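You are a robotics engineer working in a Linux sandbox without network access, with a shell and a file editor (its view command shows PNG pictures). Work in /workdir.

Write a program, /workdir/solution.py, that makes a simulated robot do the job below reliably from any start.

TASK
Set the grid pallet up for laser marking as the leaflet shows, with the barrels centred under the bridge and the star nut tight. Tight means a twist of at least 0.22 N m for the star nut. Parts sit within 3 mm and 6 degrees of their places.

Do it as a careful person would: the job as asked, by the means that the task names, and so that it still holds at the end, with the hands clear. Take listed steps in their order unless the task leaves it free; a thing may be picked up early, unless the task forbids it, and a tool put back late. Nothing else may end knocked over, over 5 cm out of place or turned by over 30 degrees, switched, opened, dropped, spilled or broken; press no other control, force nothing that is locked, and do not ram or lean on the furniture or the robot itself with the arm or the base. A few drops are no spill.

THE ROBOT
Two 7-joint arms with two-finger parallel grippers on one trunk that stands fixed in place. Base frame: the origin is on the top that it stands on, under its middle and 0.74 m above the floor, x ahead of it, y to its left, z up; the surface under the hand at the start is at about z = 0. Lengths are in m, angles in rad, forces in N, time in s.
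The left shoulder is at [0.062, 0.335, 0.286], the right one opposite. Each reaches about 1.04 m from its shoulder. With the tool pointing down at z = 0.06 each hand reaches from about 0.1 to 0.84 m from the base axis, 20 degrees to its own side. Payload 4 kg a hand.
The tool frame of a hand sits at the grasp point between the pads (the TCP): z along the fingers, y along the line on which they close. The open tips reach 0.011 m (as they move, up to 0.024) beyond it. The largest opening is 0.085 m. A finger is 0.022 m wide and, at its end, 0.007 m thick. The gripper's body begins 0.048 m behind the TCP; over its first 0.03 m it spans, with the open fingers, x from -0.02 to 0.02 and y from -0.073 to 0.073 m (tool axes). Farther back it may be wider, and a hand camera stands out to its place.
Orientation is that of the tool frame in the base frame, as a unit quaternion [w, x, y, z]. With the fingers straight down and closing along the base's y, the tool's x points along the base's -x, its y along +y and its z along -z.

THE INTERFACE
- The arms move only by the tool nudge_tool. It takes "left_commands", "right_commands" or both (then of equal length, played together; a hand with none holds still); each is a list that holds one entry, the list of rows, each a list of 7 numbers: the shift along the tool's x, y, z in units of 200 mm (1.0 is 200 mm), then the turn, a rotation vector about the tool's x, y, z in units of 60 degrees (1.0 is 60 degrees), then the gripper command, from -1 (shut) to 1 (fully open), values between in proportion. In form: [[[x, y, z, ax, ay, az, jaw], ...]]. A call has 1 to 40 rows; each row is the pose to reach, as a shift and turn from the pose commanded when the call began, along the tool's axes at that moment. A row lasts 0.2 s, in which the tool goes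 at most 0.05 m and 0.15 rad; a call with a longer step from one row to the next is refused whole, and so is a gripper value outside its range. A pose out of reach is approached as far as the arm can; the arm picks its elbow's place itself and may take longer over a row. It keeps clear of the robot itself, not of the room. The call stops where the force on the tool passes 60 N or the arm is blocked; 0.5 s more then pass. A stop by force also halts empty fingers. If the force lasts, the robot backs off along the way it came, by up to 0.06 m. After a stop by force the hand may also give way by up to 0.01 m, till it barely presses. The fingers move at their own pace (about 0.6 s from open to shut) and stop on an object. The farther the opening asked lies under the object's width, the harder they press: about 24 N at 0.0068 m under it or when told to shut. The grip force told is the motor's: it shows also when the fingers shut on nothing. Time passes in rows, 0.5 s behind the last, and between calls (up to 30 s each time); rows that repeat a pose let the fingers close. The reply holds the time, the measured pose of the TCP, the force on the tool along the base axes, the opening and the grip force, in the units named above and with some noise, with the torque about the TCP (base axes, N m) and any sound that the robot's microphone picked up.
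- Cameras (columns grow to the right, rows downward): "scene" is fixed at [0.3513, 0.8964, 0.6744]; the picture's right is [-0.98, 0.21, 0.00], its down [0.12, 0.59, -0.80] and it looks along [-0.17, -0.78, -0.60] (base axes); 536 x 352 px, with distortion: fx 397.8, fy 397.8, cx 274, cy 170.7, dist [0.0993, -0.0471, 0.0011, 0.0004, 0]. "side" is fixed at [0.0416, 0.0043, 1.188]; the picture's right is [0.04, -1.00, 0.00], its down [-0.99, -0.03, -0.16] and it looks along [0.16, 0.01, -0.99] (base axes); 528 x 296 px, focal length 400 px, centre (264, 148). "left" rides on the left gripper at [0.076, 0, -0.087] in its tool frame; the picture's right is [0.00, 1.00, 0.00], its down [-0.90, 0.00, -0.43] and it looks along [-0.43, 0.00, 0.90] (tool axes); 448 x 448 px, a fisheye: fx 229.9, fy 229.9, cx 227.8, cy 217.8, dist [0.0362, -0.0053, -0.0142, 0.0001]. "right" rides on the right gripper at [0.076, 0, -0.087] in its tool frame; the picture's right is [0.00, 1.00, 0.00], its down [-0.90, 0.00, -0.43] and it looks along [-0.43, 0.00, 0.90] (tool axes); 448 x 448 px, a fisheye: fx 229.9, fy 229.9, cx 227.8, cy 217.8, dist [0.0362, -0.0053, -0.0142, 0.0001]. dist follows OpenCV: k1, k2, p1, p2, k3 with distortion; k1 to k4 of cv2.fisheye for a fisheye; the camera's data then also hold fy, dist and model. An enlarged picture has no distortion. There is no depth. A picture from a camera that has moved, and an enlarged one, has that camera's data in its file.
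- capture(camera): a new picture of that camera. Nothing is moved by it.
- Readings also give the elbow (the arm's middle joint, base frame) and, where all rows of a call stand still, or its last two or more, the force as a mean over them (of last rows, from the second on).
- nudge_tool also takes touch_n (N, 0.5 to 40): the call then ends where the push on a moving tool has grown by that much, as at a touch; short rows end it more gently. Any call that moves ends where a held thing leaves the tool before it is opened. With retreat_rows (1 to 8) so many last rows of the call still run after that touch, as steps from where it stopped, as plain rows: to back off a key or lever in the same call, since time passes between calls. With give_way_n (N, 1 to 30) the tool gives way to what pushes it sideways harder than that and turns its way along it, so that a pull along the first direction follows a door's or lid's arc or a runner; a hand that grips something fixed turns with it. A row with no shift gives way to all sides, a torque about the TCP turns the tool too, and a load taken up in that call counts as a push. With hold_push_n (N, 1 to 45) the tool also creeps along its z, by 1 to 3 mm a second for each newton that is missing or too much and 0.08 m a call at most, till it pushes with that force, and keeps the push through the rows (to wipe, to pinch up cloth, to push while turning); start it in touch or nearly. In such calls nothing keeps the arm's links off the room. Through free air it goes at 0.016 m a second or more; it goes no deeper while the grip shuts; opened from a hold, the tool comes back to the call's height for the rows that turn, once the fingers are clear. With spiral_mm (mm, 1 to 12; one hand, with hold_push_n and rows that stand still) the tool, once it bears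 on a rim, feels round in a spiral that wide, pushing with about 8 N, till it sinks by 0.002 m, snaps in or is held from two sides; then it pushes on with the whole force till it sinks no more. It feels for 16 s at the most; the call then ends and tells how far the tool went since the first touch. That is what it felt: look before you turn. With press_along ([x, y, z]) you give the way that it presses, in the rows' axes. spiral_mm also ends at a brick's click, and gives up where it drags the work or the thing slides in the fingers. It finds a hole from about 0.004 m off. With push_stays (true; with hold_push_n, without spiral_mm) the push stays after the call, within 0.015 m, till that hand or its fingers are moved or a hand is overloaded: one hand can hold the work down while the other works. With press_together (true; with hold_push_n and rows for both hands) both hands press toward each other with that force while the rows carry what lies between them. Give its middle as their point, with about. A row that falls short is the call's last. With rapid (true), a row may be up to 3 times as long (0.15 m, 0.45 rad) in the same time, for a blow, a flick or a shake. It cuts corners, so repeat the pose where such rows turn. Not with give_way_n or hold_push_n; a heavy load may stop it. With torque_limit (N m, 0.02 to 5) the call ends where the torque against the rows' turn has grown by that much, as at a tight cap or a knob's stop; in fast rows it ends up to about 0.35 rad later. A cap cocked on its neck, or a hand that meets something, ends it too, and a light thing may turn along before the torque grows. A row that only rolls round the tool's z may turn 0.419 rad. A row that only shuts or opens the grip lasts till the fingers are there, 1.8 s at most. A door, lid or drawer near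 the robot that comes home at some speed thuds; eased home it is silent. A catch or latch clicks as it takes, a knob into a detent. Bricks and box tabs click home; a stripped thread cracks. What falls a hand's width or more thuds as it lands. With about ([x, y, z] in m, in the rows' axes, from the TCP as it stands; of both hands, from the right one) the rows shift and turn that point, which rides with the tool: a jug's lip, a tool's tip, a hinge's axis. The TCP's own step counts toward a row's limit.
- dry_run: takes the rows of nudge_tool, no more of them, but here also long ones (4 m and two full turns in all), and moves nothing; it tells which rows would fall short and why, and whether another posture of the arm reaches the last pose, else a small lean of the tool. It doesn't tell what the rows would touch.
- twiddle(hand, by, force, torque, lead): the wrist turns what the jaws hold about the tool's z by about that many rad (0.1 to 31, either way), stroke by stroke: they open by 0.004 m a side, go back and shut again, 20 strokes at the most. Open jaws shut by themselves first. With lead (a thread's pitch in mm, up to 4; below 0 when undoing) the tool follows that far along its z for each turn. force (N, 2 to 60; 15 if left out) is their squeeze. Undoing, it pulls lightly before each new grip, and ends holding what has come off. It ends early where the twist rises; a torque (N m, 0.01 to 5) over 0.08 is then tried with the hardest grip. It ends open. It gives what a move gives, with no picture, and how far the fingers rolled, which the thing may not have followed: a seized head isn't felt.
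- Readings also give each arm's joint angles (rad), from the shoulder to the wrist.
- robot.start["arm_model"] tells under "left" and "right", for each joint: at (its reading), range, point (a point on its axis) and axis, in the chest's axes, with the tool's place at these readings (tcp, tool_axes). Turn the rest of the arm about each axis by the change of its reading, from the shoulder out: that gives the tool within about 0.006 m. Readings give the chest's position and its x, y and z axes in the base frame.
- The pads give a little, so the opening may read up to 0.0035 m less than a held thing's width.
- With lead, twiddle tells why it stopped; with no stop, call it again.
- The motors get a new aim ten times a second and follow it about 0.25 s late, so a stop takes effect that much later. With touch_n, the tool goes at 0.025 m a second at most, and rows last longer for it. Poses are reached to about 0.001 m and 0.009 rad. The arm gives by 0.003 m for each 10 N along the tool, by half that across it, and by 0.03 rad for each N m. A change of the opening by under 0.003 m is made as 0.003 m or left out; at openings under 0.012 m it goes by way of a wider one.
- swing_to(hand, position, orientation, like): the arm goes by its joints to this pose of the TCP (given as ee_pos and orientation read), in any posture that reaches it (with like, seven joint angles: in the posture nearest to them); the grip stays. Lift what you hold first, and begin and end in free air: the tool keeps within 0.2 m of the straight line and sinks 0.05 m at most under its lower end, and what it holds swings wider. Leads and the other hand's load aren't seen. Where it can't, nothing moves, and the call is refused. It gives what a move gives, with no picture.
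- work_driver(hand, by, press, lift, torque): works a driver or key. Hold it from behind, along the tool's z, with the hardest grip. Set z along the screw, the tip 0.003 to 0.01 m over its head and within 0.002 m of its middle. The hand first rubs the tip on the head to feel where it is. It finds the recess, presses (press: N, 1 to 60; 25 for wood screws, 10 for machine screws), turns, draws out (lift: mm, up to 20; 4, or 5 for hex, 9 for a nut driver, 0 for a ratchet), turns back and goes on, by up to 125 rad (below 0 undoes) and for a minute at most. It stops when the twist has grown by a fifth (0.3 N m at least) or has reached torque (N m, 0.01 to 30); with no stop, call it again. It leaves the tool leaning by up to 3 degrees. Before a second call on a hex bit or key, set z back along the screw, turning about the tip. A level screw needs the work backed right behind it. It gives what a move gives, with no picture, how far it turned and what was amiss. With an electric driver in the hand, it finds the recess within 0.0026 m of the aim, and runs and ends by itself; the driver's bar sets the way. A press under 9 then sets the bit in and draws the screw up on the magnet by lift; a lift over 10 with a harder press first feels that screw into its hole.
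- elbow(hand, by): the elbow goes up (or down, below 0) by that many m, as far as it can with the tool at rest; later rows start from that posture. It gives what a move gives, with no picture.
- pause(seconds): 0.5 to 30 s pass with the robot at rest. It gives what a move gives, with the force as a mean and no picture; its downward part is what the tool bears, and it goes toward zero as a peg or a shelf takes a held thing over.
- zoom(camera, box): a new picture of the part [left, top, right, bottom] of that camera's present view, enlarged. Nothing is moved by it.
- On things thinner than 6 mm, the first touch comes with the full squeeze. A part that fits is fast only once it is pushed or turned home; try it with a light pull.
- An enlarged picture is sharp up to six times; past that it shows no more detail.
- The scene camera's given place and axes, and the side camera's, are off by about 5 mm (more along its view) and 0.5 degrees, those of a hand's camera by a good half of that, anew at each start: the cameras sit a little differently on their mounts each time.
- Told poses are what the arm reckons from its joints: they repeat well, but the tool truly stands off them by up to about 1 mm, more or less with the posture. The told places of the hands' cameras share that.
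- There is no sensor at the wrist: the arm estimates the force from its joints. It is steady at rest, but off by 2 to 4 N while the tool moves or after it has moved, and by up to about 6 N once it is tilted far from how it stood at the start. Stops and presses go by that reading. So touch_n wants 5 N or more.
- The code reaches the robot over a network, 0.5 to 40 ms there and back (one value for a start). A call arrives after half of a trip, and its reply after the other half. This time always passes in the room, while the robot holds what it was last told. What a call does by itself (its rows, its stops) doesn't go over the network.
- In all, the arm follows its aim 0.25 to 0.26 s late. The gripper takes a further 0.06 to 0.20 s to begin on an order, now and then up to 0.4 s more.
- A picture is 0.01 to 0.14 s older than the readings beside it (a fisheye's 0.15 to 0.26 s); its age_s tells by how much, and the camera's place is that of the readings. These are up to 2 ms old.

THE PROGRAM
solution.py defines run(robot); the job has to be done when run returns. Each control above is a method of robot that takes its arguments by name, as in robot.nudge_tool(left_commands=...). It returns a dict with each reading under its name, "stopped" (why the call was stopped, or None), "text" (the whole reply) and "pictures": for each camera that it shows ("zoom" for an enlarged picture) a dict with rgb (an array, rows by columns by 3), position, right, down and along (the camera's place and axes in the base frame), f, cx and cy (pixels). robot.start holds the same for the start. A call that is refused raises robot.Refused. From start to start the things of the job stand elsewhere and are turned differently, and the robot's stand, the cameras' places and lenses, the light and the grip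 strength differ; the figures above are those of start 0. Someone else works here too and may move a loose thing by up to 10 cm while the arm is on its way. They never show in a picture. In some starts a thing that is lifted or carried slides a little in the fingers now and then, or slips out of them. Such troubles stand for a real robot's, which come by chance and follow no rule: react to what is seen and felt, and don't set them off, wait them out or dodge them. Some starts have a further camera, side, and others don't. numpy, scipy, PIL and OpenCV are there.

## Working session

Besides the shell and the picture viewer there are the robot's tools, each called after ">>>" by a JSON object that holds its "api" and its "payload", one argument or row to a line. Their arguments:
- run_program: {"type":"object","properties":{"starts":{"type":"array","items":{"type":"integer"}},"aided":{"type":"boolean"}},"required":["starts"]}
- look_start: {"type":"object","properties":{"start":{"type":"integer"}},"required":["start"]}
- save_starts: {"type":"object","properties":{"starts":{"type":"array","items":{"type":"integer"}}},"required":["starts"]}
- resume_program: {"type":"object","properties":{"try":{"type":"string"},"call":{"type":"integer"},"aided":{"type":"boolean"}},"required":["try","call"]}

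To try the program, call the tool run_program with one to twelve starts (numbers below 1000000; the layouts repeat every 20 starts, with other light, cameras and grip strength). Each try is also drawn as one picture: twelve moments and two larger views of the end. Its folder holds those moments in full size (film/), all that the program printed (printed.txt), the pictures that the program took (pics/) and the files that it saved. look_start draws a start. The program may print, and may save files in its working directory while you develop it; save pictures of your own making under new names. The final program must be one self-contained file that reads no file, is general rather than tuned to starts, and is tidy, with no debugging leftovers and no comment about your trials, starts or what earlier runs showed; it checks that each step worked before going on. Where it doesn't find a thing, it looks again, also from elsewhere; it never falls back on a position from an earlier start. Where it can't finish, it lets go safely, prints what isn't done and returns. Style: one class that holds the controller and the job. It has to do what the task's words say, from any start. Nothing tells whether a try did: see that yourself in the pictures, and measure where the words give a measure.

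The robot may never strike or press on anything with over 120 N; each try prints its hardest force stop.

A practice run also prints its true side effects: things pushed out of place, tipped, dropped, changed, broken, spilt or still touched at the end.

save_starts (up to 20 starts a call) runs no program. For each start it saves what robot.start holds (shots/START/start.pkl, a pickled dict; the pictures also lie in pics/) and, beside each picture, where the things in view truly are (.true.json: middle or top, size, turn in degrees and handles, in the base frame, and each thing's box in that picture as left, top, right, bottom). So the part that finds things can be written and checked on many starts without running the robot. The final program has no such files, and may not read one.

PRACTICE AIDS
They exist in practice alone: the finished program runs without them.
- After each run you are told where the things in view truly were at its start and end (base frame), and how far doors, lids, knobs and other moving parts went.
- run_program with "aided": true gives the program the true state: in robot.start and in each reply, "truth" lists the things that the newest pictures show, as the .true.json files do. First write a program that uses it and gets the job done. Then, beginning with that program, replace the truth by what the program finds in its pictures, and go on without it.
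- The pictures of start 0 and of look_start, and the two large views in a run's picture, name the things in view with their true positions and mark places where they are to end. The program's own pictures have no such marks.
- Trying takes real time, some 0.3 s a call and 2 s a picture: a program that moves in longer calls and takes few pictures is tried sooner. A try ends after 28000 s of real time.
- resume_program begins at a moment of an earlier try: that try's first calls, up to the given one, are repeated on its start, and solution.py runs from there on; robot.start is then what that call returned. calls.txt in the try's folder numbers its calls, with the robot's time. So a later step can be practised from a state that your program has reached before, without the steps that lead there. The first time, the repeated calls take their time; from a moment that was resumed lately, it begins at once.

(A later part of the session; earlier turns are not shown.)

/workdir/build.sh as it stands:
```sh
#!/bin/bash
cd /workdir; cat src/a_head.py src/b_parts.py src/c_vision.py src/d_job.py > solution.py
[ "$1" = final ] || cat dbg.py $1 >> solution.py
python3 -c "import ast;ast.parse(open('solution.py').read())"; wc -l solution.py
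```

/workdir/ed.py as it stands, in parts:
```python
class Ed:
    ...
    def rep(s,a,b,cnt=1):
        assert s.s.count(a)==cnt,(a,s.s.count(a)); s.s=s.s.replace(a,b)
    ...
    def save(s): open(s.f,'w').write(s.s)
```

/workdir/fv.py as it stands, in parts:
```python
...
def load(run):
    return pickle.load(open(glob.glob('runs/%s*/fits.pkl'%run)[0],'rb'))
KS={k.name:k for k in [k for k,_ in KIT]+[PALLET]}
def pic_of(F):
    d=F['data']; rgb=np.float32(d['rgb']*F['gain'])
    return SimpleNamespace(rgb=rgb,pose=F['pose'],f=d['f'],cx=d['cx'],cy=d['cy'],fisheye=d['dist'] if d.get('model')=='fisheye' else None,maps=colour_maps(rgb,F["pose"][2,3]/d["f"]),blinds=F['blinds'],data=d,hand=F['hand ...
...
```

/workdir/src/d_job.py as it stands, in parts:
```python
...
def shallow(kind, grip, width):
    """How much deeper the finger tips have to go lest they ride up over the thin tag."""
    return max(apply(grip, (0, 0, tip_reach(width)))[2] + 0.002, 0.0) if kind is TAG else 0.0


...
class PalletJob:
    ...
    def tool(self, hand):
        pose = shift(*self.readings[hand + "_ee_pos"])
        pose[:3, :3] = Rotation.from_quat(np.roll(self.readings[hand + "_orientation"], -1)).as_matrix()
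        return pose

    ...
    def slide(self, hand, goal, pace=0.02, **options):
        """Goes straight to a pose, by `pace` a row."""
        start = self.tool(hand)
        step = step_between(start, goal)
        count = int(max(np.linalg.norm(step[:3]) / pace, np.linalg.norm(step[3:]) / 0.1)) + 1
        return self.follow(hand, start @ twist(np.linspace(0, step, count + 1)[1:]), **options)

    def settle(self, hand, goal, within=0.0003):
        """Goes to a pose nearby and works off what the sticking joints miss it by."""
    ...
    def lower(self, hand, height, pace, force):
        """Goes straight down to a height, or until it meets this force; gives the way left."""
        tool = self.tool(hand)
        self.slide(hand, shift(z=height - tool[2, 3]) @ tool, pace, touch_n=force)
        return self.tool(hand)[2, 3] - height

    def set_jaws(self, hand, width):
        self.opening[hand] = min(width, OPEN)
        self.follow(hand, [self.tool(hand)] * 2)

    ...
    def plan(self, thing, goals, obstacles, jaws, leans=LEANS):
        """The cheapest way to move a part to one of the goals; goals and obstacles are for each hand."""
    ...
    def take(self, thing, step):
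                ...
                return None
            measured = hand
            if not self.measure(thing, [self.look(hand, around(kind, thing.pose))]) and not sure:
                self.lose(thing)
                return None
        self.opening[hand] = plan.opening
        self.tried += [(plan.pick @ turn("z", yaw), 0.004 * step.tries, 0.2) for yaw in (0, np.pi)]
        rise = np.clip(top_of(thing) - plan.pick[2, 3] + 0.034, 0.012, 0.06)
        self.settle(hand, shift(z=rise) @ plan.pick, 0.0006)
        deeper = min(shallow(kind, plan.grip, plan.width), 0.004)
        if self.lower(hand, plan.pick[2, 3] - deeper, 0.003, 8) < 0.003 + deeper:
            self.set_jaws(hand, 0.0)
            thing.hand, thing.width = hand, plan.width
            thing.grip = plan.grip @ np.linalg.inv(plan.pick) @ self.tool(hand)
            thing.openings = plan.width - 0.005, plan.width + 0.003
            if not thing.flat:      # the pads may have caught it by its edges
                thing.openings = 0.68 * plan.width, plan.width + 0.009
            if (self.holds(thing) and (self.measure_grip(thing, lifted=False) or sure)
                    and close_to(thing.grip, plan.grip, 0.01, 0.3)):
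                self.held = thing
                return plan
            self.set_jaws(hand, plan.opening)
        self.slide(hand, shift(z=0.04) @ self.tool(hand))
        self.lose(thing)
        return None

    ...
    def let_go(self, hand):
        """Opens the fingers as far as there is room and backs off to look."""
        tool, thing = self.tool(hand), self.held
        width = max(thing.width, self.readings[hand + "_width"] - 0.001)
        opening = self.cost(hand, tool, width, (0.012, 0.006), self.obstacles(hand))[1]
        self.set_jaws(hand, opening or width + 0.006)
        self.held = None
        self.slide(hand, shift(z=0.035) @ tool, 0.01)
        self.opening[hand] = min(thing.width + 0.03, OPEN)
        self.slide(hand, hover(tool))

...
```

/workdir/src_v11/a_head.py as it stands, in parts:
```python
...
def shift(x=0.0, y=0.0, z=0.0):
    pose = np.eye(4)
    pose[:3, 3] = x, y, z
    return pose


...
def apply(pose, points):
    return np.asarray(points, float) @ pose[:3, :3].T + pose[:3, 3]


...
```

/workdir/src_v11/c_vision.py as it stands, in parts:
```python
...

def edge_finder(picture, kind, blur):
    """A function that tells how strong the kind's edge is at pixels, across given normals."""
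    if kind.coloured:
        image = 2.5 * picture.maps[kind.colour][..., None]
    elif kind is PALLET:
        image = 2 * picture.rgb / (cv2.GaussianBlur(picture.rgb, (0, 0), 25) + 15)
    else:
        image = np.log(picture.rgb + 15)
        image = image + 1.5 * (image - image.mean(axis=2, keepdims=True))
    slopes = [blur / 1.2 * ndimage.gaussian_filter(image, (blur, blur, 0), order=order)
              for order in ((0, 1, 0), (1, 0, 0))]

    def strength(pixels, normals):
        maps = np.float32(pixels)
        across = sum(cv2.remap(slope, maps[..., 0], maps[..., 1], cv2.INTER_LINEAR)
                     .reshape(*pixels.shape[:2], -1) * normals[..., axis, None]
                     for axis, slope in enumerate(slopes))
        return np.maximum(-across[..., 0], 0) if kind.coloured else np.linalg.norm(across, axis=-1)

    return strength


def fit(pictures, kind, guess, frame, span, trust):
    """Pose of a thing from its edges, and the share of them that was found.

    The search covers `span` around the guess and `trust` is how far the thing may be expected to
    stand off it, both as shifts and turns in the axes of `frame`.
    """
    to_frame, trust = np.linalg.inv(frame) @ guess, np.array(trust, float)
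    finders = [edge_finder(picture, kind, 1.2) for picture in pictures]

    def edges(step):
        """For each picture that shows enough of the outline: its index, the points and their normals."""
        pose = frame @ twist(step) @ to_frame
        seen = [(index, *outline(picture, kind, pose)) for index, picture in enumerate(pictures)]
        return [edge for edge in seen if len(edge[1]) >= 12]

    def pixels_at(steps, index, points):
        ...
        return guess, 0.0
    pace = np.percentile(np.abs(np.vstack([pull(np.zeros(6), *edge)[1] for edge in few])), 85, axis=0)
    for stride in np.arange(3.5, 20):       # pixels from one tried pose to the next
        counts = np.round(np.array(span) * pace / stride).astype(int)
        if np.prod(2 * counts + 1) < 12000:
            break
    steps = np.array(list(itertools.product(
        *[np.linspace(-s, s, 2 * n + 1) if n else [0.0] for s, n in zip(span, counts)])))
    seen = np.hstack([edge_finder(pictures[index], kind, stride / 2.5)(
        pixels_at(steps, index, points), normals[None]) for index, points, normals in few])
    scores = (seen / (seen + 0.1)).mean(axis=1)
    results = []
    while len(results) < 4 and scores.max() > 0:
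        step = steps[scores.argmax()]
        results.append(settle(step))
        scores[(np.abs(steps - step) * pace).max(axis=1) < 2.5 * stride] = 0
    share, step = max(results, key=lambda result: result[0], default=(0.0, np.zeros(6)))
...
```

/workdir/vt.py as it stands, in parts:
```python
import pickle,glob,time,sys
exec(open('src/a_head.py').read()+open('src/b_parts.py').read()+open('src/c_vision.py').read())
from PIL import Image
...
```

```bash
cd /workdir && sed -n 258,284p runs/047_start191/log.txt | cut -c1-200; for s in 189 190 192; do echo == $s;  grep -nE "INJECT|DRAG|NOPLAN|plan (vee|plate|clamp)|harness|locate|LOST|SLIP|ASIDE|jaws 0.0" runs/047_start$s/log.txt | sed -n '/harness plan/,$p' | cut -c1-170 | grep -vE "jaws 0.0 -> (1[78]|49|50|3[34])\." ; done
```

```text
 480.1    jaws 0.0 -> 40.0 N 35.9
 481.1    fit#101  block  share 0.60 step [-0.5 -0.3 -0.   0.3 -1.8  0.6] [297.  -28.5  13.8] yaw -3.7 tilt 179.9| true [299. -28.  14.] yaw -4.0 tilt 180
 481.1    fit#102  block  share 0.62 step [ 0.1 -0.1 -0.   0.2 -1.4  1.7] [297.1 -28.6  13.8] yaw -3.6 tilt 179.8| true [299. -28.  14.] yaw -4.0 tilt 180
 490.0   TRAVEL right True [-0.4  0.2 -0.6  1.3 -2.  -1.1] elbow z 0.27 off 0.38
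 490.0    Q right [-0.236, 1.621, -1.588] model 0.40 0.91
 491.0    fit#103  block  share 0.44 step [ 0.4 -0.   0.5  0.1 -6.8 -1. ] [419.4 124.   99.6] yaw -65.9 tilt 89.5| true [420. 123. 101.] yaw 147.0 tilt 90
 491.0    fit#104  block  share 0.44 step [-0.1 -0.  -0.   0.1  0.4 -0.4] [419.4 124.1  99.5] yaw -66.4 tilt 89.5| true [420. 123. 101.] yaw 147.0 tilt 90
 492.3    settle [-0.3 -0.1 -0.4 -0.5 -4.6 -1.8]
 492.3    nudge {'touch_n': 6} -> row 9 (right hand): TOUCH [428.1 102.7  81.8] F [1.0, -0.9, -3.4] w 40.0 
 494.7    lower left 7.2
 495.8    jaws 52.0 -> 51.6 N 0.1
 499.2    fit#105  block  share 0.24 step [ 0.8 -2.7 -0.   0.  -0.  -4.6] [420.8 120.3  74. ] yaw 33.9 tilt 90.0| true [420. 121.  74.] yaw 112.0 tilt 90
 499.2    fit#106  block  share 0.24 step [ 0.   0.  -0.   0.  -0.  -0.1] [420.8 120.4  73.9] yaw 38.6 tilt 90.0| true [420. 121.  74.] yaw 112.0 tilt 90
 505.9    Q right [-2.396, 0.351, -1.646] model -1.10 -0.00
 512.7    Q left [0.113, 0.513, -0.679] model 0.59 0.41
 517.9    Q left [0.408, 0.503, -0.166] model 0.53 0.49
 523.0    Q left [0.674, 0.421, 0.312] model 0.45 0.42
 524.0    fit#107  block  share 0.30 step [-0.6  1.1 -0.   4.3  3.7 -7.3] [419.8 121.2  73.8] yaw -54.0 tilt 90.2| true [420. 121.  74.] yaw 112.0 tilt 90
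 524.0    fit#108  block  share 0.21 step [-0.4 -0.1  0.   0.6  2.8 -3.3] [420.  120.1  73.9] yaw -65.9 tilt 90.4| true [420. 121.  74.] yaw 112.0 tilt 90
 524.0    fit#109  block  share 0.43 step [  0.2  -0.9  -0.2 -11.3   2.6   2.1] [420.7 119.3  73.7] yaw -80.3 tilt 91.0| true [420. 121.  74.] yaw 112.0 tilt 90
 524.0    fit#110  block x3 share 0.32 step [ 0.5 -2.8 -0.1 -7.  -5.6 10.1] [420.5 120.2  73.9] yaw -50.8 tilt 90.5| true [420. 121.  74.] yaw 112.0 tilt 90
 524.0    fit#111  block  share 0.30 step [-1.2  0.2 -0.  -0.3  5.8 -7.3] [419.8 121.2  73.9] yaw -56.5 tilt 90.2| true [420. 121.  74.] yaw 112.0 tilt 90
 524.0    fit#112  block  share 0.21 step [-0.3 -0.3 -0.  -1.3  2.2 -3.1] [420.1 120.1  73.9] yaw -61.9 tilt 90.4| true [420. 121.  74.] yaw 112.0 tilt 90
 524.0    fit#113  block  share 0.43 step [ 0.9 -0.4 -0.2 -9.6 -7.7  2.1] [420.7 119.2  73.7] yaw -80.4 tilt 91.1| true [420. 121.  74.] yaw 112.0 tilt 90
 524.0    fit#114  block x3 share 0.31 step [ 0.  -0.  -0.  -0.  -0.2 -0.4] [420.5 120.2  73.9] yaw -50.9 tilt 90.5| true [420. 121.  74.] yaw 112.0 tilt 90
 524.0 LOST vee block at [420. 123.  74.]
 526.4    Q left [0.695, 0.365, 0.328] model 0.45 0.36
== 189
120: 241.6   harness plan 3.1
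124: 246.8   harness plan 2.8
128: 252.9    jaws 0.0 -> 40.0 N 32.4
141: 270.0   harness plan 6.5
145: 275.7   harness plan 6.1
149: 283.4    jaws 0.0 -> 28.0 N 31.8
162: 301.5 INJECT vee block rest 2 [2]
163: 301.5 LOST vee block at [120.9 138.5  20. ]
173: 330.7    locate#60  block at [118.9 132.5  20. ] share 0.48 [119.6 139.9  20.1] yaw -180.0 tilt 84.1| true [120. 138.  20.] yaw 0.0 tilt 90
187: 330.7   plan vee block DETOUR [129.9 147.9] cost 5.3 right lean -0.60>0.97 w 28 open 48 grip [10.1 19.5 14. ] q7 -2.5 0.2 cpu 0.3
192: 345.5   plan vee block DETOUR [129.9 147.9] cost 5.2 right lean -0.60>0.97 w 28 open 48 grip [10.1 19.5 14. ] q7 -2.5 0.2 cpu 0.2
196: 351.6    jaws 0.0 -> 28.0 N 31.7
209: 372.7   plan vee block DETOUR [410.1 408.1] cost 2.9 right lean -0.60>-0.60 w 40 open 60 grip [-18.5   0.    1.9] q7 -2.7 0.7 cpu 12.6
214: 396.2   plan vee block DETOUR [410.1 408.1] cost 2.8 right lean -0.60>-0.60 w 40 open 60 grip [-18.5  -0.    1.9] q7 -2.7 0.7 cpu 12.3
218: 416.9    jaws 0.0 -> 40.0 N 31.5
232: 463.3   plan vee block DETOUR [420. 418.] cost 6.1 left lean 0.60>-0.97 w 40 open 60 grip [-19.6  -0.   27.1] q7 -0.3 2.8 cpu 1.2
237: 477.0   plan vee block DETOUR [420. 418.] cost 5.9 left lean 0.60>-0.97 w 40 open 60 grip [-19.6   0.   27.1] q7 -0.3 2.8 cpu 1.3
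241: 485.8    jaws 0.0 -> 40.0 N 32.0
253: 503.7   plan vee block FINAL cost 1.0 left lean -0.00>0.00 w 40 open 60 grip [ 0.   0.  29.2] q7 1.8 0.7 cpu 0.2
257: 508.6   plan vee block FINAL cost 0.9 left lean -0.00>0.00 w 40 open 60 grip [ 0.   0.  29.2] q7 1.8 0.7 cpu 0.1
261: 514.6    jaws 0.0 -> 40.0 N 31.7
275: 547.5   harness plan 3.4
280: 562.3   harness plan 2.8
284: 569.2    jaws 0.0 -> 38.0 N 31.1
307: 602.3 LOST plate nest at [140.  138.   59.5]
315: 630.6    locate#122 e nest at [ 72.  132.   13.2] share 0.75 [ 71.2 132.4  14.4] yaw 152.1 tilt 0.7| true [ 71. 132.  13.] yaw 152.0 tilt 0
325: 630.6   harness plan 30.0
326: 630.6 DRAG plate nest False to [ 71.2 132.4  13.2] cpu 0.2
327: 630.6 LOST plate nest at [ 71.2 132.4  13.2]
335: 669.8    locate#131 e nest at [ 73.2 132.4  13.2] share 0.74 [ 71.3 132.2  14.4] yaw -27.8 tilt 0.4| true [ 71. 132.  13.] yaw 152.0 tilt 0
345: 669.8 INJECT plate nest rest 2 [0]
346: 669.8 LOST plate nest at [ 71.3 132.2  13.2]
354: 706.8    locate#140 e nest at [ 73.3 132.2  13.2] share 0.73 [ 71.2 132.2  14. ] yaw -27.9 tilt 0.5| true [ 71. 132.  13.] yaw 152.0 tilt 0
364: 706.8   plan plate nest FINAL cost 0.5 right lean -0.00>0.00 w 38 open 57 grip [-0.   0.  27.5] q7 -1.1 -0.6 cpu 0.1
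368: 724.1   plan plate nest FINAL cost 0.4 right lean -0.00>-0.00 w 38 open 57 grip [ 0.   0.  27.5] q7 -1.1 -0.6 cpu 0.1
372: 731.1    jaws 0.0 -> 38.0 N 31.3
483: 892.3   harness plan 18.8
487: 903.9   harness plan 9.3
491: 911.0    jaws 0.0 -> 20.0 N 31.9
503: 927.3   harness plan 7.3
508: 939.3   harness plan 6.9
512: 948.0    jaws 0.0 -> 10.0 N 31.4
525: 967.1 INJECT clamp bridge rest 2 [2]
526: 967.1 LOST clamp bridge at [160.1  58.2  10. ]
534: 995.6    locate#225 bridge at [160.1  58.2  10. ] share 0.79 [159.6  58.4  10.4] yaw -22.6 tilt 91.3| true [159.  58.  10.] yaw 158.0 tilt 90
548: 995.6   plan clamp bridge DETOUR [166.7  64.7] cost 4.2 right lean -0.70>0.87 w 10 open 30 grip [11.6 19.4 14. ] q7 -2.7 -0.4 cpu 0.4
553:1013.6   plan clamp bridge DETOUR [166.7  64.7] cost 4.1 right lean -0.70>0.87 w 10 open 30 grip [11.6 19.4 14. ] q7 -2.7 -0.4 cpu 0.3
557:1019.9    jaws 0.0 -> 10.0 N 32.2
580:1052.8 LOST clamp bridge at [160.  58.  47.]
589:1096.0    locate#254 bridge at [108.  48.  10.] share 0.79 [109.4  41.7   9.9] yaw -155.3 tilt 178.9| true [109.  42.  10.] yaw 25.0 tilt 180
603:1096.0   plan clamp bridge DETOUR [169.5  58. ] cost 4.0 right lean 0.70>-0.87 w 20 open 40 grip [11.5  0.  -7.1] q7 0.4 -2.7 cpu 1.5
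608:1122.7   plan clamp bridge DETOUR [169.5  58. ] cost 3.5 right lean 0.70>-0.87 w 20 open 40 grip [11.5  0.  -7.1] q7 0.4 -2.7 cpu 0.8
612:1129.1    jaws 0.0 -> 20.0 N 31.6
625:1147.6   plan clamp bridge DETOUR [153.3  51.3] cost 0.5 right lean -0.00>-0.00 w 20 open 40 grip [-19.8   0.   13. ] q7 -1.8 0.5 cpu 15.8
630:1167.5   plan clamp bridge DETOUR [153.3  51.3] cost 0.4 right lean -0.00>-0.00 w 20 open 40 grip [-19.8   0.   13. ] q7 -1.8 0.5 cpu 15.5
634:1190.3    jaws 0.0 -> 20.0 N 32.3
646:1207.0   plan clamp bridge DETOUR [160.  58.] cost 4.8 right lean 0.70>-0.87 w 20 open 40 grip [-19.3  -0.   24.5] q7 0.3 2.8 cpu 1.8
650:1212.6   plan clamp bridge DETOUR [160.  58.] cost 4.8 right lean 0.70>-0.87 w 20 open 40 grip [-19.3   0.   24.5] q7 0.3 2.8 cpu 1.7
654:1221.7    jaws 0.0 -> 20.0 N 32.2
660:1226.0 SLIP clamp bridge tool [146.4  60.7 159.8]
673:1241.5 LOST clamp bridge at [160.   58.    9.5]
683:1270.0    locate#295 bridge at [196.4 118.7   9.5] share 0.85 [195.6 117.3  10. ] yaw -113.9 tilt 179.8| true [195. 117.  10.] yaw 66.0 tilt 180
726:1311.0   plan clamp bridge DETOUR [169.5 118. ] cost 4.3 right lean 0.60>-0.97 w 20 open 40 grip [-10.1   0.   -7.7] q7 0.1 -2.6 cpu 0.4
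731:1326.1   plan clamp bridge DETOUR [169.5 118. ] cost 3.8 right lean 0.60>-0.97 w 20 open 40 grip [-10.1   0.   -7.8] q7 0.1 -2.6 cpu 0.3
735:1332.0    jaws 0.0 -> 20.0 N 31.9
748:1349.6   plan clamp bridge DETOUR [160.  38.] cost 6.7 left lean 0.97>-0.60 w 20 open 40 grip [-46.6   0.   27.7] q7 -0.1 2.8 cpu 1.2
753:1370.2   plan clamp bridge DETOUR [160.  38.] cost 6.3 left lean 0.97>-0.60 w 20 open 40 grip [-46.5   0.   27.7] q7 -0.1 2.8 cpu 1.0
757:1377.2    jaws 0.0 -> 20.0 N 31.9
769:1396.8   plan clamp bridge FINAL cost 0.9 left lean -0.00>-0.00 w 20 open 40 grip [-0.   0.  30.8] q7 1.9 0.7 cpu 0.1
773:1401.1   plan clamp bridge FINAL cost 0.8 left lean -0.00>-0.00 w 20 open 40 grip [-0.   0.  30.8] q7 1.9 0.7 cpu 0.1
777:1406.9    jaws 0.0 -> 20.0 N 31.3
== 190
192: 356.5   harness plan 3.8
196: 363.5   harness plan 3.3
200: 369.8    jaws 0.0 -> 40.0 N 37.8
212: 387.9   harness plan 6.4
216: 394.6   harness plan 6.2
220: 402.3    jaws 0.0 -> 28.2 N 37.4
232: 419.4 INJECT vee block rest 2 [2]
233: 419.4 LOST vee block at [380.8 563.8  19.9]
241: 448.4    locate#95  block at [374.8 561.8  20. ] share 0.48 [380.9 562.4  19.1] yaw 112.2 tilt 91.1| true [381. 563.  20.] yaw 112.0 tilt 90
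255: 448.4   plan vee block DETOUR [367.1 557.6] cost 4.8 left lean -0.60>0.97 w 28 open 48 grip [-10.2  19.5  14. ] q7 2.6 0.3 cpu 0.6
259: 463.4   plan vee block DETOUR [367.1 557.6] cost 4.7 left lean -0.60>0.97 w 28 open 48 grip [-10.2  19.5  14. ] q7 2.6 0.3 cpu 0.5
263: 469.3 LOST vee block at [381.  563.3  20. ]
271: 498.3    locate#110  block at [331.  619.3  20. ] share 0.30 [333.7 627.1  22. ] yaw 112.3 tilt 102.3| true [337. 621.  20.] yaw 111.0 tilt 90
287: 524.0    locate#123  block at [381.  563.3  20. ] share 0.16 [343.6 603.3  36. ] yaw 108.6 tilt 99.0| true [337. 621.  20.] yaw 111.0 tilt 90
301: 591.1    locate#124  block at [337. 607.  20.] share 0.47 [337.3 620.8  19.3] yaw 110.6 tilt 90.2| true [337. 621.  20.] yaw 111.0 tilt 90
319: 591.1   plan vee block DETOUR [367.1 557.6] cost 4.9 left lean -0.60>0.97 w 28 open 48 grip [-10.2  19.5  14. ] q7 2.7 0.3 cpu 0.7
323: 606.0   plan vee block DETOUR [367.1 557.6] cost 4.8 left lean -0.60>0.97 w 28 open 48 grip [-10.2  19.5  14. ] q7 2.7 0.3 cpu 0.5
327: 612.8    jaws 0.0 -> 28.2 N 38.1
339: 628.2   plan vee block DETOUR [380. 563.] cost 6.0 left lean 0.60>-0.97 w 40 open 60 grip [-19.5   0.   27.2] q7 0.1 2.8 cpu 0.6
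343: 634.4   plan vee block DETOUR [380. 563.] cost 5.8 left lean 0.60>-0.97 w 40 open 60 grip [-19.5   0.   27.2] q7 0.1 2.8 cpu 0.6
347: 642.2    jaws 0.0 -> 40.3 N 36.7
359: 659.9   plan vee block FINAL cost 1.0 left lean -0.00>-0.00 w 40 open 60 grip [-0.   0.  29.2] q7 1.8 0.9 cpu 0.1
363: 664.8   plan vee block FINAL cost 0.8 left lean -0.00>-0.00 w 40 open 60 grip [-0.   0.  29.2] q7 1.8 0.9 cpu 0.1
367: 670.8    jaws 0.0 -> 40.0 N 37.6
373: 675.5 SLIP vee block tool [391.9 421.6  69.5]
374: 677.0 LOST vee block at [390.2  59.7  34. ]
382: 704.8    locate#161  block at [377.9 481.6  14. ] share 0.56 [376.6 483.4  13.1] yaw 109.2 tilt 0.8| true [376. 484.  14.] yaw 109.0 tilt 0
397: 704.8   plan vee block FINAL cost 1.0 left lean -0.00>0.00 w 40 open 60 grip [ 0.   0.  29.2] q7 1.7 0.9 cpu 0.1
401: 716.9   plan vee block FINAL cost 1.0 left lean -0.00>0.00 w 40 open 60 grip [ 0.   0.  29.2] q7 1.7 0.9 cpu 0.1
405: 723.0    jaws 0.0 -> 40.0 N 37.3
421: 754.2   harness plan 5.2
425: 762.7   harness plan 5.3
429: 767.4   harness plan 5.3
433: 774.9    jaws 0.0 -> 38.1 N 37.7
456: 806.0 LOST plate nest at [400.  383.   59.5]
464: 834.5    locate#201 e nest at [416.  437.   13.2] share 0.76 [415.1 437.4  14.7] yaw 82.0 tilt 0.9| true [415. 438.  13.] yaw -98.0 tilt 0
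474: 834.5   harness plan 30.0
475: 834.5 DRAG plate nest False to [415.1 437.4  13.2] cpu 0.2
476: 834.5 LOST plate nest at [415.1 437.4  13.2]
484: 874.8    locate#210 e nest at [415.1 437.4  13.2] share 0.75 [414.8 437.6  14.3] yaw 82.0 tilt 1.2| true [415. 438.  13.] yaw -98.0 tilt 0
494: 874.8 INJECT plate nest rest 2 [0]
495: 874.8 LOST plate nest at [414.8 437.6  13.2]
503: 915.2    locate#219 e nest at [414.8 437.6  13.2] share 0.75 [414.9 437.3  14.5] yaw -98.0 tilt 1.0| true [415. 438.  13.] yaw -98.0 tilt 0
513: 915.2   plan plate nest FINAL cost 0.8 left lean -0.00>0.00 w 38 open 57 grip [ 0.   0.  27.5] q7 2.0 0.9 cpu 0.1
517: 930.3   plan plate nest FINAL cost 0.8 left lean -0.00>-0.00 w 38 open 57 grip [-0.   0.  27.5] q7 2.0 0.9 cpu 0.1
521: 936.7    jaws 0.0 -> 38.1 N 37.7
629:1084.2   harness plan 3.5
633:1091.3   harness plan 3.3
637:1097.8    jaws 0.0 -> 19.8 N 37.4
649:1118.8   harness plan 6.3
653:1125.1   harness plan 6.1
657:1134.0    jaws 0.0 -> 9.9 N 37.7
670:1152.2 INJECT clamp bridge rest 2 [2]
671:1152.2 LOST clamp bridge at [140.2 -96.1   9.9]
679:1181.5    locate#304 bridge at [138.2 -96.1  10. ] share 0.80 [139.7 -96.9  10.7] yaw 0.2 tilt 89.2| true [140. -96.  10.] yaw 0.0 tilt 90
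693:1181.5   plan clamp bridge DETOUR [ 146.7 -103.7] cost 3.4 left lean -0.60>0.97 w 10 open 30 grip [10.2 20.  14. ] q7 2.5 -0.1 cpu 0.2
697:1198.1   plan clamp bridge DETOUR [ 146.7 -103.7] cost 3.3 left lean -0.60>0.97 w 10 open 30 grip [10.2 20.  14. ] q7 2.6 -0.1 cpu 0.2
701:1203.9    jaws 0.0 -> 9.9 N 38.1
724:1238.2 LOST clamp bridge at [140. -97.  47.]
732:1266.2    locate#333 bridge at [128.  -51.    9.5] share 0.81 [128.9 -51.7   9.7] yaw -58.0 tilt 179.1| true [129. -51.  10.] yaw 122.0 tilt 180
746:1266.2   plan clamp bridge DETOUR [169.5 -57. ] cost 3.7 left lean 0.60>-0.97 w 20 open 40 grip [10.1  0.  -7.7] q7 -0.2 2.7 cpu 0.4
750:1286.8   plan clamp bridge DETOUR [169.5 -57. ] cost 3.4 left lean 0.60>-0.97 w 20 open 40 grip [10.1  0.  -7.8] q7 -0.2 2.7 cpu 0.2
754:1293.3    jaws 0.0 -> 19.8 N 37.8
767:1312.2   plan clamp bridge DETOUR [160.  -27.5] cost 0.5 left lean -0.00>0.00 w 20 open 40 grip [-19.8   0.   13. ] q7 1.8 0.3 cpu 9.6
771:1326.0   plan clamp bridge DETOUR [160.  -27.5] cost 0.3 left lean -0.00>-0.00 w 20 open 40 grip [-19.8  -0.   13. ] q7 1.8 0.3 cpu 9.6
775:1342.7    jaws 0.0 -> 19.8 N 37.6
787:1358.4   plan clamp bridge DETOUR [160. -57.] cost 3.8 left lean 0.60>-0.97 w 20 open 40 grip [-19.9   0.   23.1] q7 0.1 2.8 cpu 0.3
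791:1362.4   plan clamp bridge DETOUR [160. -57.] cost 3.7 left lean 0.60>-0.97 w 20 open 40 grip [-19.9  -0.   23.1] q7 0.1 2.8 cpu 0.3
795:1371.7    jaws 0.0 -> 19.8 N 37.5
808:1388.2   plan clamp bridge FINAL cost 0.5 left lean -0.00>-0.00 w 20 open 40 grip [-0.  -0.  30.8] q7 1.8 0.9 cpu 0.1
812:1393.1   plan clamp bridge FINAL cost 0.4 left lean -0.00>-0.00 w 20 open 40 grip [-0.   0.  30.8] q7 1.8 0.9 cpu 0.1
816:1398.8    jaws 0.0 -> 19.8 N 37.8
== 192
122: 261.9   harness plan 3.0
126: 266.5   harness plan 2.8
130: 272.8    jaws 0.0 -> 40.0 N 35.5
142: 291.1   harness plan 4.7
146: 299.4   harness plan 4.1
150: 307.5    jaws 0.0 -> 40.0 N 35.3
163: 324.5 INJECT vee block rest 3 [2]
164: 324.5 LOST vee block at [ 480.  -458.1   13.9]
174: 354.2    locate#60  block at [ 480.  -458.1   14. ] share 0.56 [ 479.2 -457.4   13. ] yaw 89.9 tilt 175.9| true [ 480. -457.   14.] yaw -90.0 tilt 180
188: 354.2   plan vee block DETOUR [ 470.1 -467.9] cost 2.9 right lean -0.60>0.97 w 40 open 60 grip [-9.1  0.  -7.5] q7 -2.6 0.3 cpu 0.2
193: 369.1   plan vee block DETOUR [ 470.1 -467.9] cost 2.8 right lean -0.60>0.97 w 40 open 60 grip [-9.2  0.  -7.5] q7 -2.6 0.3 cpu 0.2
197: 375.2    jaws 0.0 -> 40.0 N 34.9
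210: 394.9   plan vee block DETOUR [ 480. -458.] cost 6.9 right lean 0.60>-0.97 w 40 open 60 grip [-34.5   0.   27.1] q7 -0.6 -2.7 cpu 1.2
214: 403.7   plan vee block DETOUR [ 480. -458.] cost 6.2 right lean 0.60>-0.97 w 40 open 60 grip [-19.5   0.   27.1] q7 -0.6 -2.7 cpu 0.9
218: 412.0    jaws 0.0 -> 40.0 N 34.9
231: 428.1   plan vee block FINAL cost 1.0 right lean -0.00>-0.00 w 40 open 60 grip [-0.  -0.  29.2] q7 -1.9 -1.0 cpu 0.1
236: 433.1   plan vee block FINAL cost 0.8 right lean -0.00>0.00 w 40 open 60 grip [ 0.   0.  29.2] q7 -1.9 -1.0 cpu 0.1
240: 439.6    jaws 0.0 -> 40.0 N 34.9
255: 463.1   harness plan 3.1
260: 468.8   harness plan 2.8
264: 475.8    jaws 0.0 -> 38.0 N 35.0
289: 511.0 LOST plate nest at [120.  142.   59.5]
299: 538.8    locate#114 e nest at [114.  208.   13.2] share 0.77 [114.7 208.   15. ] yaw -66.4 tilt 0.4| true [115. 208.  13.] yaw 114.0 tilt 0
309: 538.8   harness plan 30.0
310: 538.8 DRAG plate nest False to [114.7 208.   13.2] cpu 0.6
311: 538.8 LOST plate nest at [114.7 208.   13.2]
321: 579.2    locate#123 e nest at [114.7 208.   13.2] share 0.77 [114.8 208.2  14.5] yaw -66.5 tilt 0.2| true [115. 208.  13.] yaw 114.0 tilt 0
331: 579.2 INJECT plate nest rest 2 [0]
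332: 579.2 LOST plate nest at [114.8 208.2  13.2]
342: 618.3    locate#132 e nest at [114.8 206.2  13.2] share 0.77 [114.8 208.4  14.3] yaw -66.4 tilt 0.3| true [115. 208.  13.] yaw 114.0 tilt 0
352: 618.3   plan plate nest FINAL cost 0.9 right lean -0.00>-0.00 w 38 open 57 grip [ 0.   0.  27.5] q7 2.6 -0.8 cpu 0.1
356: 642.0   plan plate nest FINAL cost 0.7 right lean -0.00>-0.00 w 38 open 57 grip [-0.   0.  27.5] q7 2.6 -0.8 cpu 0.1
360: 648.8    jaws 0.0 -> 38.0 N 34.7
471: 805.0   harness plan 3.6
476: 823.4   harness plan 3.0
480: 829.0    jaws 0.0 -> 20.0 N 34.8
492: 847.9   harness plan 7.5
497: 859.9   harness plan 7.2
501: 868.8    jaws 0.0 -> 10.0 N 35.3
514: 888.2 INJECT clamp bridge rest 2 [2]
515: 888.2 LOST clamp bridge at [159.7 -37.7  10. ]
524: 928.2    locate#217 bridge at [159.7 -37.7  10. ] share 0.80 [159.5 -38.4  11.4] yaw -0.1 tilt 89.4| true [159. -38.  10.] yaw 0.0 tilt 90
538: 928.2   plan clamp bridge DETOUR [166.7 -64.7] cost 3.8 left lean -0.60>0.97 w 10 open 30 grip [10.2 20.  14. ] q7 2.7 -0.1 cpu 0.3
543: 949.2   plan clamp bridge DETOUR [166.7 -64.7] cost 3.5 left lean -0.60>0.97 w 10 open 30 grip [10.2 20.  14. ] q7 2.7 -0.1 cpu 0.2
547: 954.7    jaws 0.0 -> 10.0 N 35.1
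570: 989.6 LOST clamp bridge at [160. -58.  47.]
578:1017.9    locate#246 bridge at [126. -72.  10.] share 0.77 [126.4 -79.5  10.5] yaw 8.4 tilt 90.0| true [126. -79.  10.] yaw -172.0 tilt 90
592:1017.9   plan clamp bridge DETOUR [133.3 -91.3] cost 3.5 left lean -0.60>0.97 w 10 open 30 grip [-10.2  20.   14. ] q7 2.6 -0.1 cpu 0.2
597:1035.2   plan clamp bridge DETOUR [133.3 -91.3] cost 3.3 left lean -0.60>0.97 w 10 open 30 grip [-10.2  20.   14. ] q7 2.6 -0.1 cpu 0.2
601:1040.7    jaws 0.0 -> 10.0 N 34.7
624:1075.4 LOST clamp bridge at [140. -98.  47.]
632:1103.6    locate#275 bridge at [ 190. -112.   10.] share 0.76 [ 188.1 -116.4    9.9] yaw -29.0 tilt 179.7| true [ 188. -116.   10.] yaw 151.0 tilt 180
646:1103.6   plan clamp bridge DETOUR [ 163.6 -109.2] cost 3.9 left lean -0.60>0.97 w 20 open 40 grip [10.1 -0.  -7.7] q7 2.7 0.2 cpu 0.8
650:1122.3   plan clamp bridge DETOUR [ 163.6 -109.2] cost 3.8 left lean -0.60>0.97 w 20 open 40 grip [10.1  0.  -7.7] q7 2.7 0.2 cpu 0.7
654:1128.6    jaws 0.0 -> 20.0 N 34.7
667:1151.0   plan clamp bridge DETOUR [ 153.3 -124.7] cost 0.5 left lean -0.00>0.00 w 20 open 40 grip [-19.8   0.   13. ] q7 -2.5 1.0 cpu 13.8
672:1169.3   plan clamp bridge DETOUR [ 153.3 -124.7] cost 0.4 left lean -0.00>-0.00 w 20 open 40 grip [-19.8   0.   13. ] q7 -2.5 1.0 cpu 13.4
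676:1190.1    jaws 0.0 -> 20.0 N 35.1
689:1208.9   plan clamp bridge DETOUR [ 160. -118.] cost 4.2 left lean -0.79>0.78 w 20 open 40 grip [-18.6   0.   25.7] q7 2.7 0.1 cpu 1.2
695:1229.6   plan clamp bridge DETOUR [ 160. -118.] cost 4.1 left lean -0.79>0.78 w 20 open 40 grip [-18.6  -0.   25.7] q7 2.7 0.1 cpu 1.1
699:1238.2    jaws 0.0 -> 20.0 N 34.8
711:1257.8   plan clamp bridge FINAL cost 0.4 left lean -0.00>-0.00 w 20 open 40 grip [ 0.   0.  30.8] q7 -2.5 0.6 cpu 0.1
715:1262.5   plan clamp bridge FINAL cost 0.3 left lean -0.00>-0.00 w 20 open 40 grip [ 0.   0.  30.8] q7 -2.5 0.6 cpu 0.1
719:1268.2    jaws 0.0 -> 20.0 N 34.9
```

```bash
cd /workdir && cat fv.py | head -40
```

```text
# view fits: python3 fv.py run cols scale idx...
exec(open('vt.py').read())
def load(run):
    return pickle.load(open(glob.glob('runs/%s*/fits.pkl'%run)[0],'rb'))
KS={k.name:k for k in [k for k,_ in KIT]+[PALLET]}
def pic_of(F):
    d=F['data']; rgb=np.float32(d['rgb']*F['gain'])
    return SimpleNamespace(rgb=rgb,pose=F['pose'],f=d['f'],cx=d['cx'],cy=d['cy'],fisheye=d['dist'] if d.get('model')=='fisheye' else None,maps=colour_maps(rgb,F["pose"][2,3]/d["f"]),blinds=F['blinds'],data=d,hand=F['hand'])
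if __name__=='__main__':
    FF=load(sys.argv[1]); s=float(sys.argv[3])
    tile([draw(pic_of(FF[int(i)]),KS[FF[int(i)]['kind']],FF[int(i)]['P'],'%s %.2f'%(i,FF[int(i)]['share']),s) for i in sys.argv[4:]],int(sys.argv[2]))
```

```bash
cd /workdir && python3 fv.py 047_start191 3 0.9 103 105 107 108 109 101; grep -n "def tile" -A8 vt.py
```

```text
(no output)
```

```bash
cd /workdir && grep -rn "def tile" -A8 *.py | head -20; ls -lt *.png | head -3
```

```text
ortho.py:14:def tile(ims,cols,out='m.png'):
ortho.py-15-    rows=[ims[i:i+cols] for i in range(0,len(ims),cols)]
ortho.py-16-    W=max(sum(i.shape[1] for i in r) for r in rows); H=sum(max(i.shape[0] for i in r) for r in rows)
ortho.py-17-    M=np.zeros((H,W,3),np.uint8); y=0
ortho.py-18-    for r in rows:
ortho.py-19-        x=0
ortho.py-20-        for i in r: M[y:y+i.shape[0],x:x+i.shape[1]]=i; x+=i.shape[1]
ortho.py-21-        y+=max(i.shape[0] for i in r)
ortho.py-22-    Image.fromarray(M).save(out)
-rw-r--r-- 1 agent agent 1315337 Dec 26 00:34 m.png
-rw-r--r-- 1 agent agent  400987 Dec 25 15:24 m1.png
-rw-r--r-- 1 agent agent 3329949 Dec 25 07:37 m_scene.png
```

View /workdir/m.png

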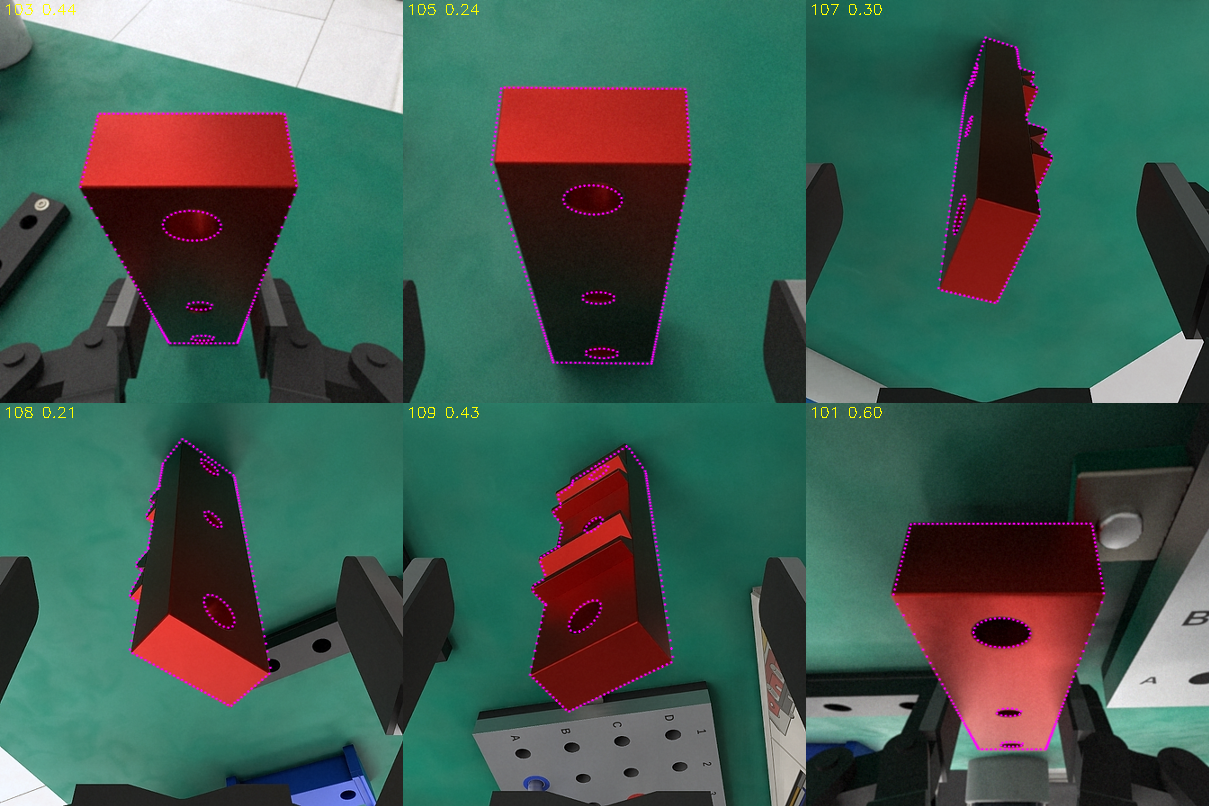

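```bash
cd /workdir && python3 - <<'E'
from ed import Ed
e=Ed('src/d_job.py')
e.rep('''        self.settle(hand, shift(z=rise) @ plan.pick, 0.0006)
        deeper = min(shallow(kind, plan.grip, plan.width), 0.004)
        if self.lower(hand, plan.pick[2, 3] - deeper, 0.003, 8) < 0.003 + deeper:
''','''        self.settle(hand, plan.pick @ shift(z=-rise), 0.0006)
        deeper = min(shallow(kind, plan.grip, plan.width), 0.004)
        self.slide(hand, shift(z=-deeper) @ plan.pick, 0.003, touch_n=8)
        if self.tool(hand)[2, 3] < plan.pick[2, 3] + 0.003:
''')
e.rep('''            self.set_jaws(hand, plan.opening)
        self.slide(hand, shift(z=0.04) @ self.tool(hand))
''','''            self.set_jaws(hand, plan.opening)
        self.slide(hand, self.tool(hand) @ shift(z=-0.04))
''')
e.rep('''        self.slide(hand, shift(z=0.035) @ tool, 0.01)
''','''        self.slide(hand, tool @ shift(z=-0.04), 0.01)
''')
e.save()
e=Ed('src/c_vision.py')
e.rep('''def edge_finder(picture, kind, blur):
    """A function that tells how strong the kind's edge is at pixels, across given normals."""
    if kind.coloured:
''','''def edge_finder(picture, kind, pose, blur):
    """A function that tells how strong the kind's edge is at pixels, across given normals."""
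    coloured = kind.coloured and abs(pose[2, 0]) * kind.half[0] < 0.05       # tall faces mirror the mat
    if coloured:
''')
e.rep('if kind.coloured else np.linalg.norm(across','if coloured else np.linalg.norm(across')
e.rep('edge_finder(picture, kind, 1.2)','edge_finder(picture, kind, guess, 1.2)')
e.rep('edge_finder(pictures[index], kind, stride / 2.5)','edge_finder(pictures[index], kind, guess, stride / 2.5)')
e.save()
E
awk 'length>110' src/*.py; cat vt.py | head -20; cat > rf2.py <<'E'
exec(open('fv.py').read().split("if __name__")[0])
FF=load(sys.argv[1])
for i in sys.argv[2:]:
    F=FF[int(i)]; k=KS[F['kind']]; pics=[pic_of(p) for p in F['all']]
    P,sh=fit(pics,k,F['guess'],F['frame'],F['span'],F['trust'])
    print(i,k.name,'old %.2f new %.2f'%(F['share'],sh),np.round(apply(F['P'],k.middle)*1e3,1),np.round(apply(P,k.middle)*1e3,1))
E
python3 rf2.py 047_start191 103 105 107 108 109 110; grep -nE "fit#.* (block|nest) .*tilt (89|90|91).*tilt 0" runs/047_start189/log.txt | head -5 | cut -c1-150
```

```text
import pickle,glob,time,sys
exec(open('src/a_head.py').read()+open('src/b_parts.py').read()+open('src/c_vision.py').read())
from PIL import Image
from ortho import tile
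np.set_printoptions(precision=2,suppress=True,linewidth=170)
def mk(p,C=np.eye(4),gain=1):
    T=np.eye(4); T[:3]=np.c_[p['right'],p['down'],p['along'],p['position']]
    rgb=np.float32(p['rgb']*gain)
    return SimpleNamespace(rgb=rgb,pose=T@C,f=p['f'],cx=p['cx'],cy=p['cy'],fisheye=p['dist'] if p.get('model')=='fisheye' else None,tool=p['tool'],width=p.get('width',0.085),maps=colour_maps(rgb,T[2,3]/p["f"]),hand=p['hand'],blinds=finger_boxes(p['tool'],p.get('width',0.085)))
def draw(pic,kind,pose,txt='',s=1):
    im=cv2.resize(np.uint8(np.clip(pic.rgb,0,255)),None,fx=s,fy=s,interpolation=cv2.INTER_CUBIC)
    pts,n=outline(pic,kind,pose)
    for q in project(pic,apply(pose,pts)): cv2.circle(im,tuple(np.int32(((q+0.5)*s-0.5)*16)),10,(255,0,255),-1,cv2.LINE_AA,4)
    cv2.putText(im,txt,(3,14),0,0.5,(255,255,0)); return im
def calib(pics,pal):
    obs=[]
    H=np.c_[GRID*MM,np.full(24,TOP)]
    for p in pics:
        T,sh=fit(p,PALLET,pal,pal,(0.014,0.014,0,0,0,0.06),(0.02,0.02,0.02,0.03,0.03,0.1))
        obs.append((p,apply(np.linalg.inv(p.pose)@T,H),sh))
103 vee block old 0.44 new 0.86 [419.4 124.   99.6] [419.8 123.2 100. ]
105 vee block old 0.24 new 0.84 [420.8 120.3  74. ] [420.7 121.1  73.6]
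107 vee block old 0.30 new 0.90 [419.8 121.2  73.8] [419.9 121.8  73.8]
108 vee block old 0.21 new 0.90 [420.  120.1  73.9] [419.1 120.9  73.5]
109 vee block old 0.43 new 0.88 [420.7 119.3  73.7] [420.  119.7  73.3]
110 vee block old 0.32 new 0.89 [420.5 120.2  73.9] [419.9 120.8  74.3]
294: 587.6    fit#112 e nest  share 0.04 step [ -6.    4.    0.    0.    0.1 -13.9] [134.  142.   59.5] yaw 169.0 tilt 90.0| true [ 71. 132.  13.] yaw
295: 587.6    fit#113 e nest  share 0.04 step [ 0.8 -0.4  0.  -0.  -0.   1.2] [133.3 142.5  59.5] yaw 156.9 tilt 90.0| true [ 71. 132.  13.] yaw 152.0
299: 602.3    fit#114 e nest  share 0.20 step [ 0.   0.   0.   1.  -0.4  0.2] [126.4 136.8  60.9] yaw 55.8 tilt 89.9| true [ 71. 132.  13.] yaw 152.0 
300: 602.3    fit#115 e nest  share 0.03 step [ 0.   0.   0.  -0.2 -0.7 -0.1] [126.4 136.8  60.9] yaw 52.0 tilt 89.9| true [ 71. 132.  13.] yaw 152.0 
301: 602.3    fit#116 e nest  share 0.01 step [ 0.2  0.5  0.   2.1 -1.  -0.6] [126.6 137.2  60.9] yaw 55.9 tilt 89.9| true [ 71. 132.  13.] yaw 152.0 
```

```bash
cd /workdir && python3 rf2.py 047_start189 110 111 112 113 114 115 116 117; ./build.sh x_tumble.py
```

```text
110 plate nest old 0.77 new 0.85 [139.1 138.2  85. ] [139.1 138.1  85. ]
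111 plate nest old 0.77 new 0.85 [138.9 138.4  85. ] [139.  138.2  85. ]
112 plate nest old 0.04 new 0.18 [134.  142.   59.5] [136.  134.5  59.4]
113 plate nest old 0.04 new 0.15 [133.3 142.5  59.5] [132.8 141.7  59.5]
114 plate nest old 0.20 new 0.22 [126.4 136.8  60.9] [127.5 137.6  60.6]
115 plate nest old 0.03 new 0.08 [126.4 136.8  60.9] [126.3 136.8  60.8]
116 plate nest old 0.01 new 0.04 [126.6 137.2  60.9] [125.9 135.8  60.8]
117 plate nest old 0.08 new 0.12 [126.4 136.7  60.9] [128.3 141.9  59.1]
1680 solution.py
```

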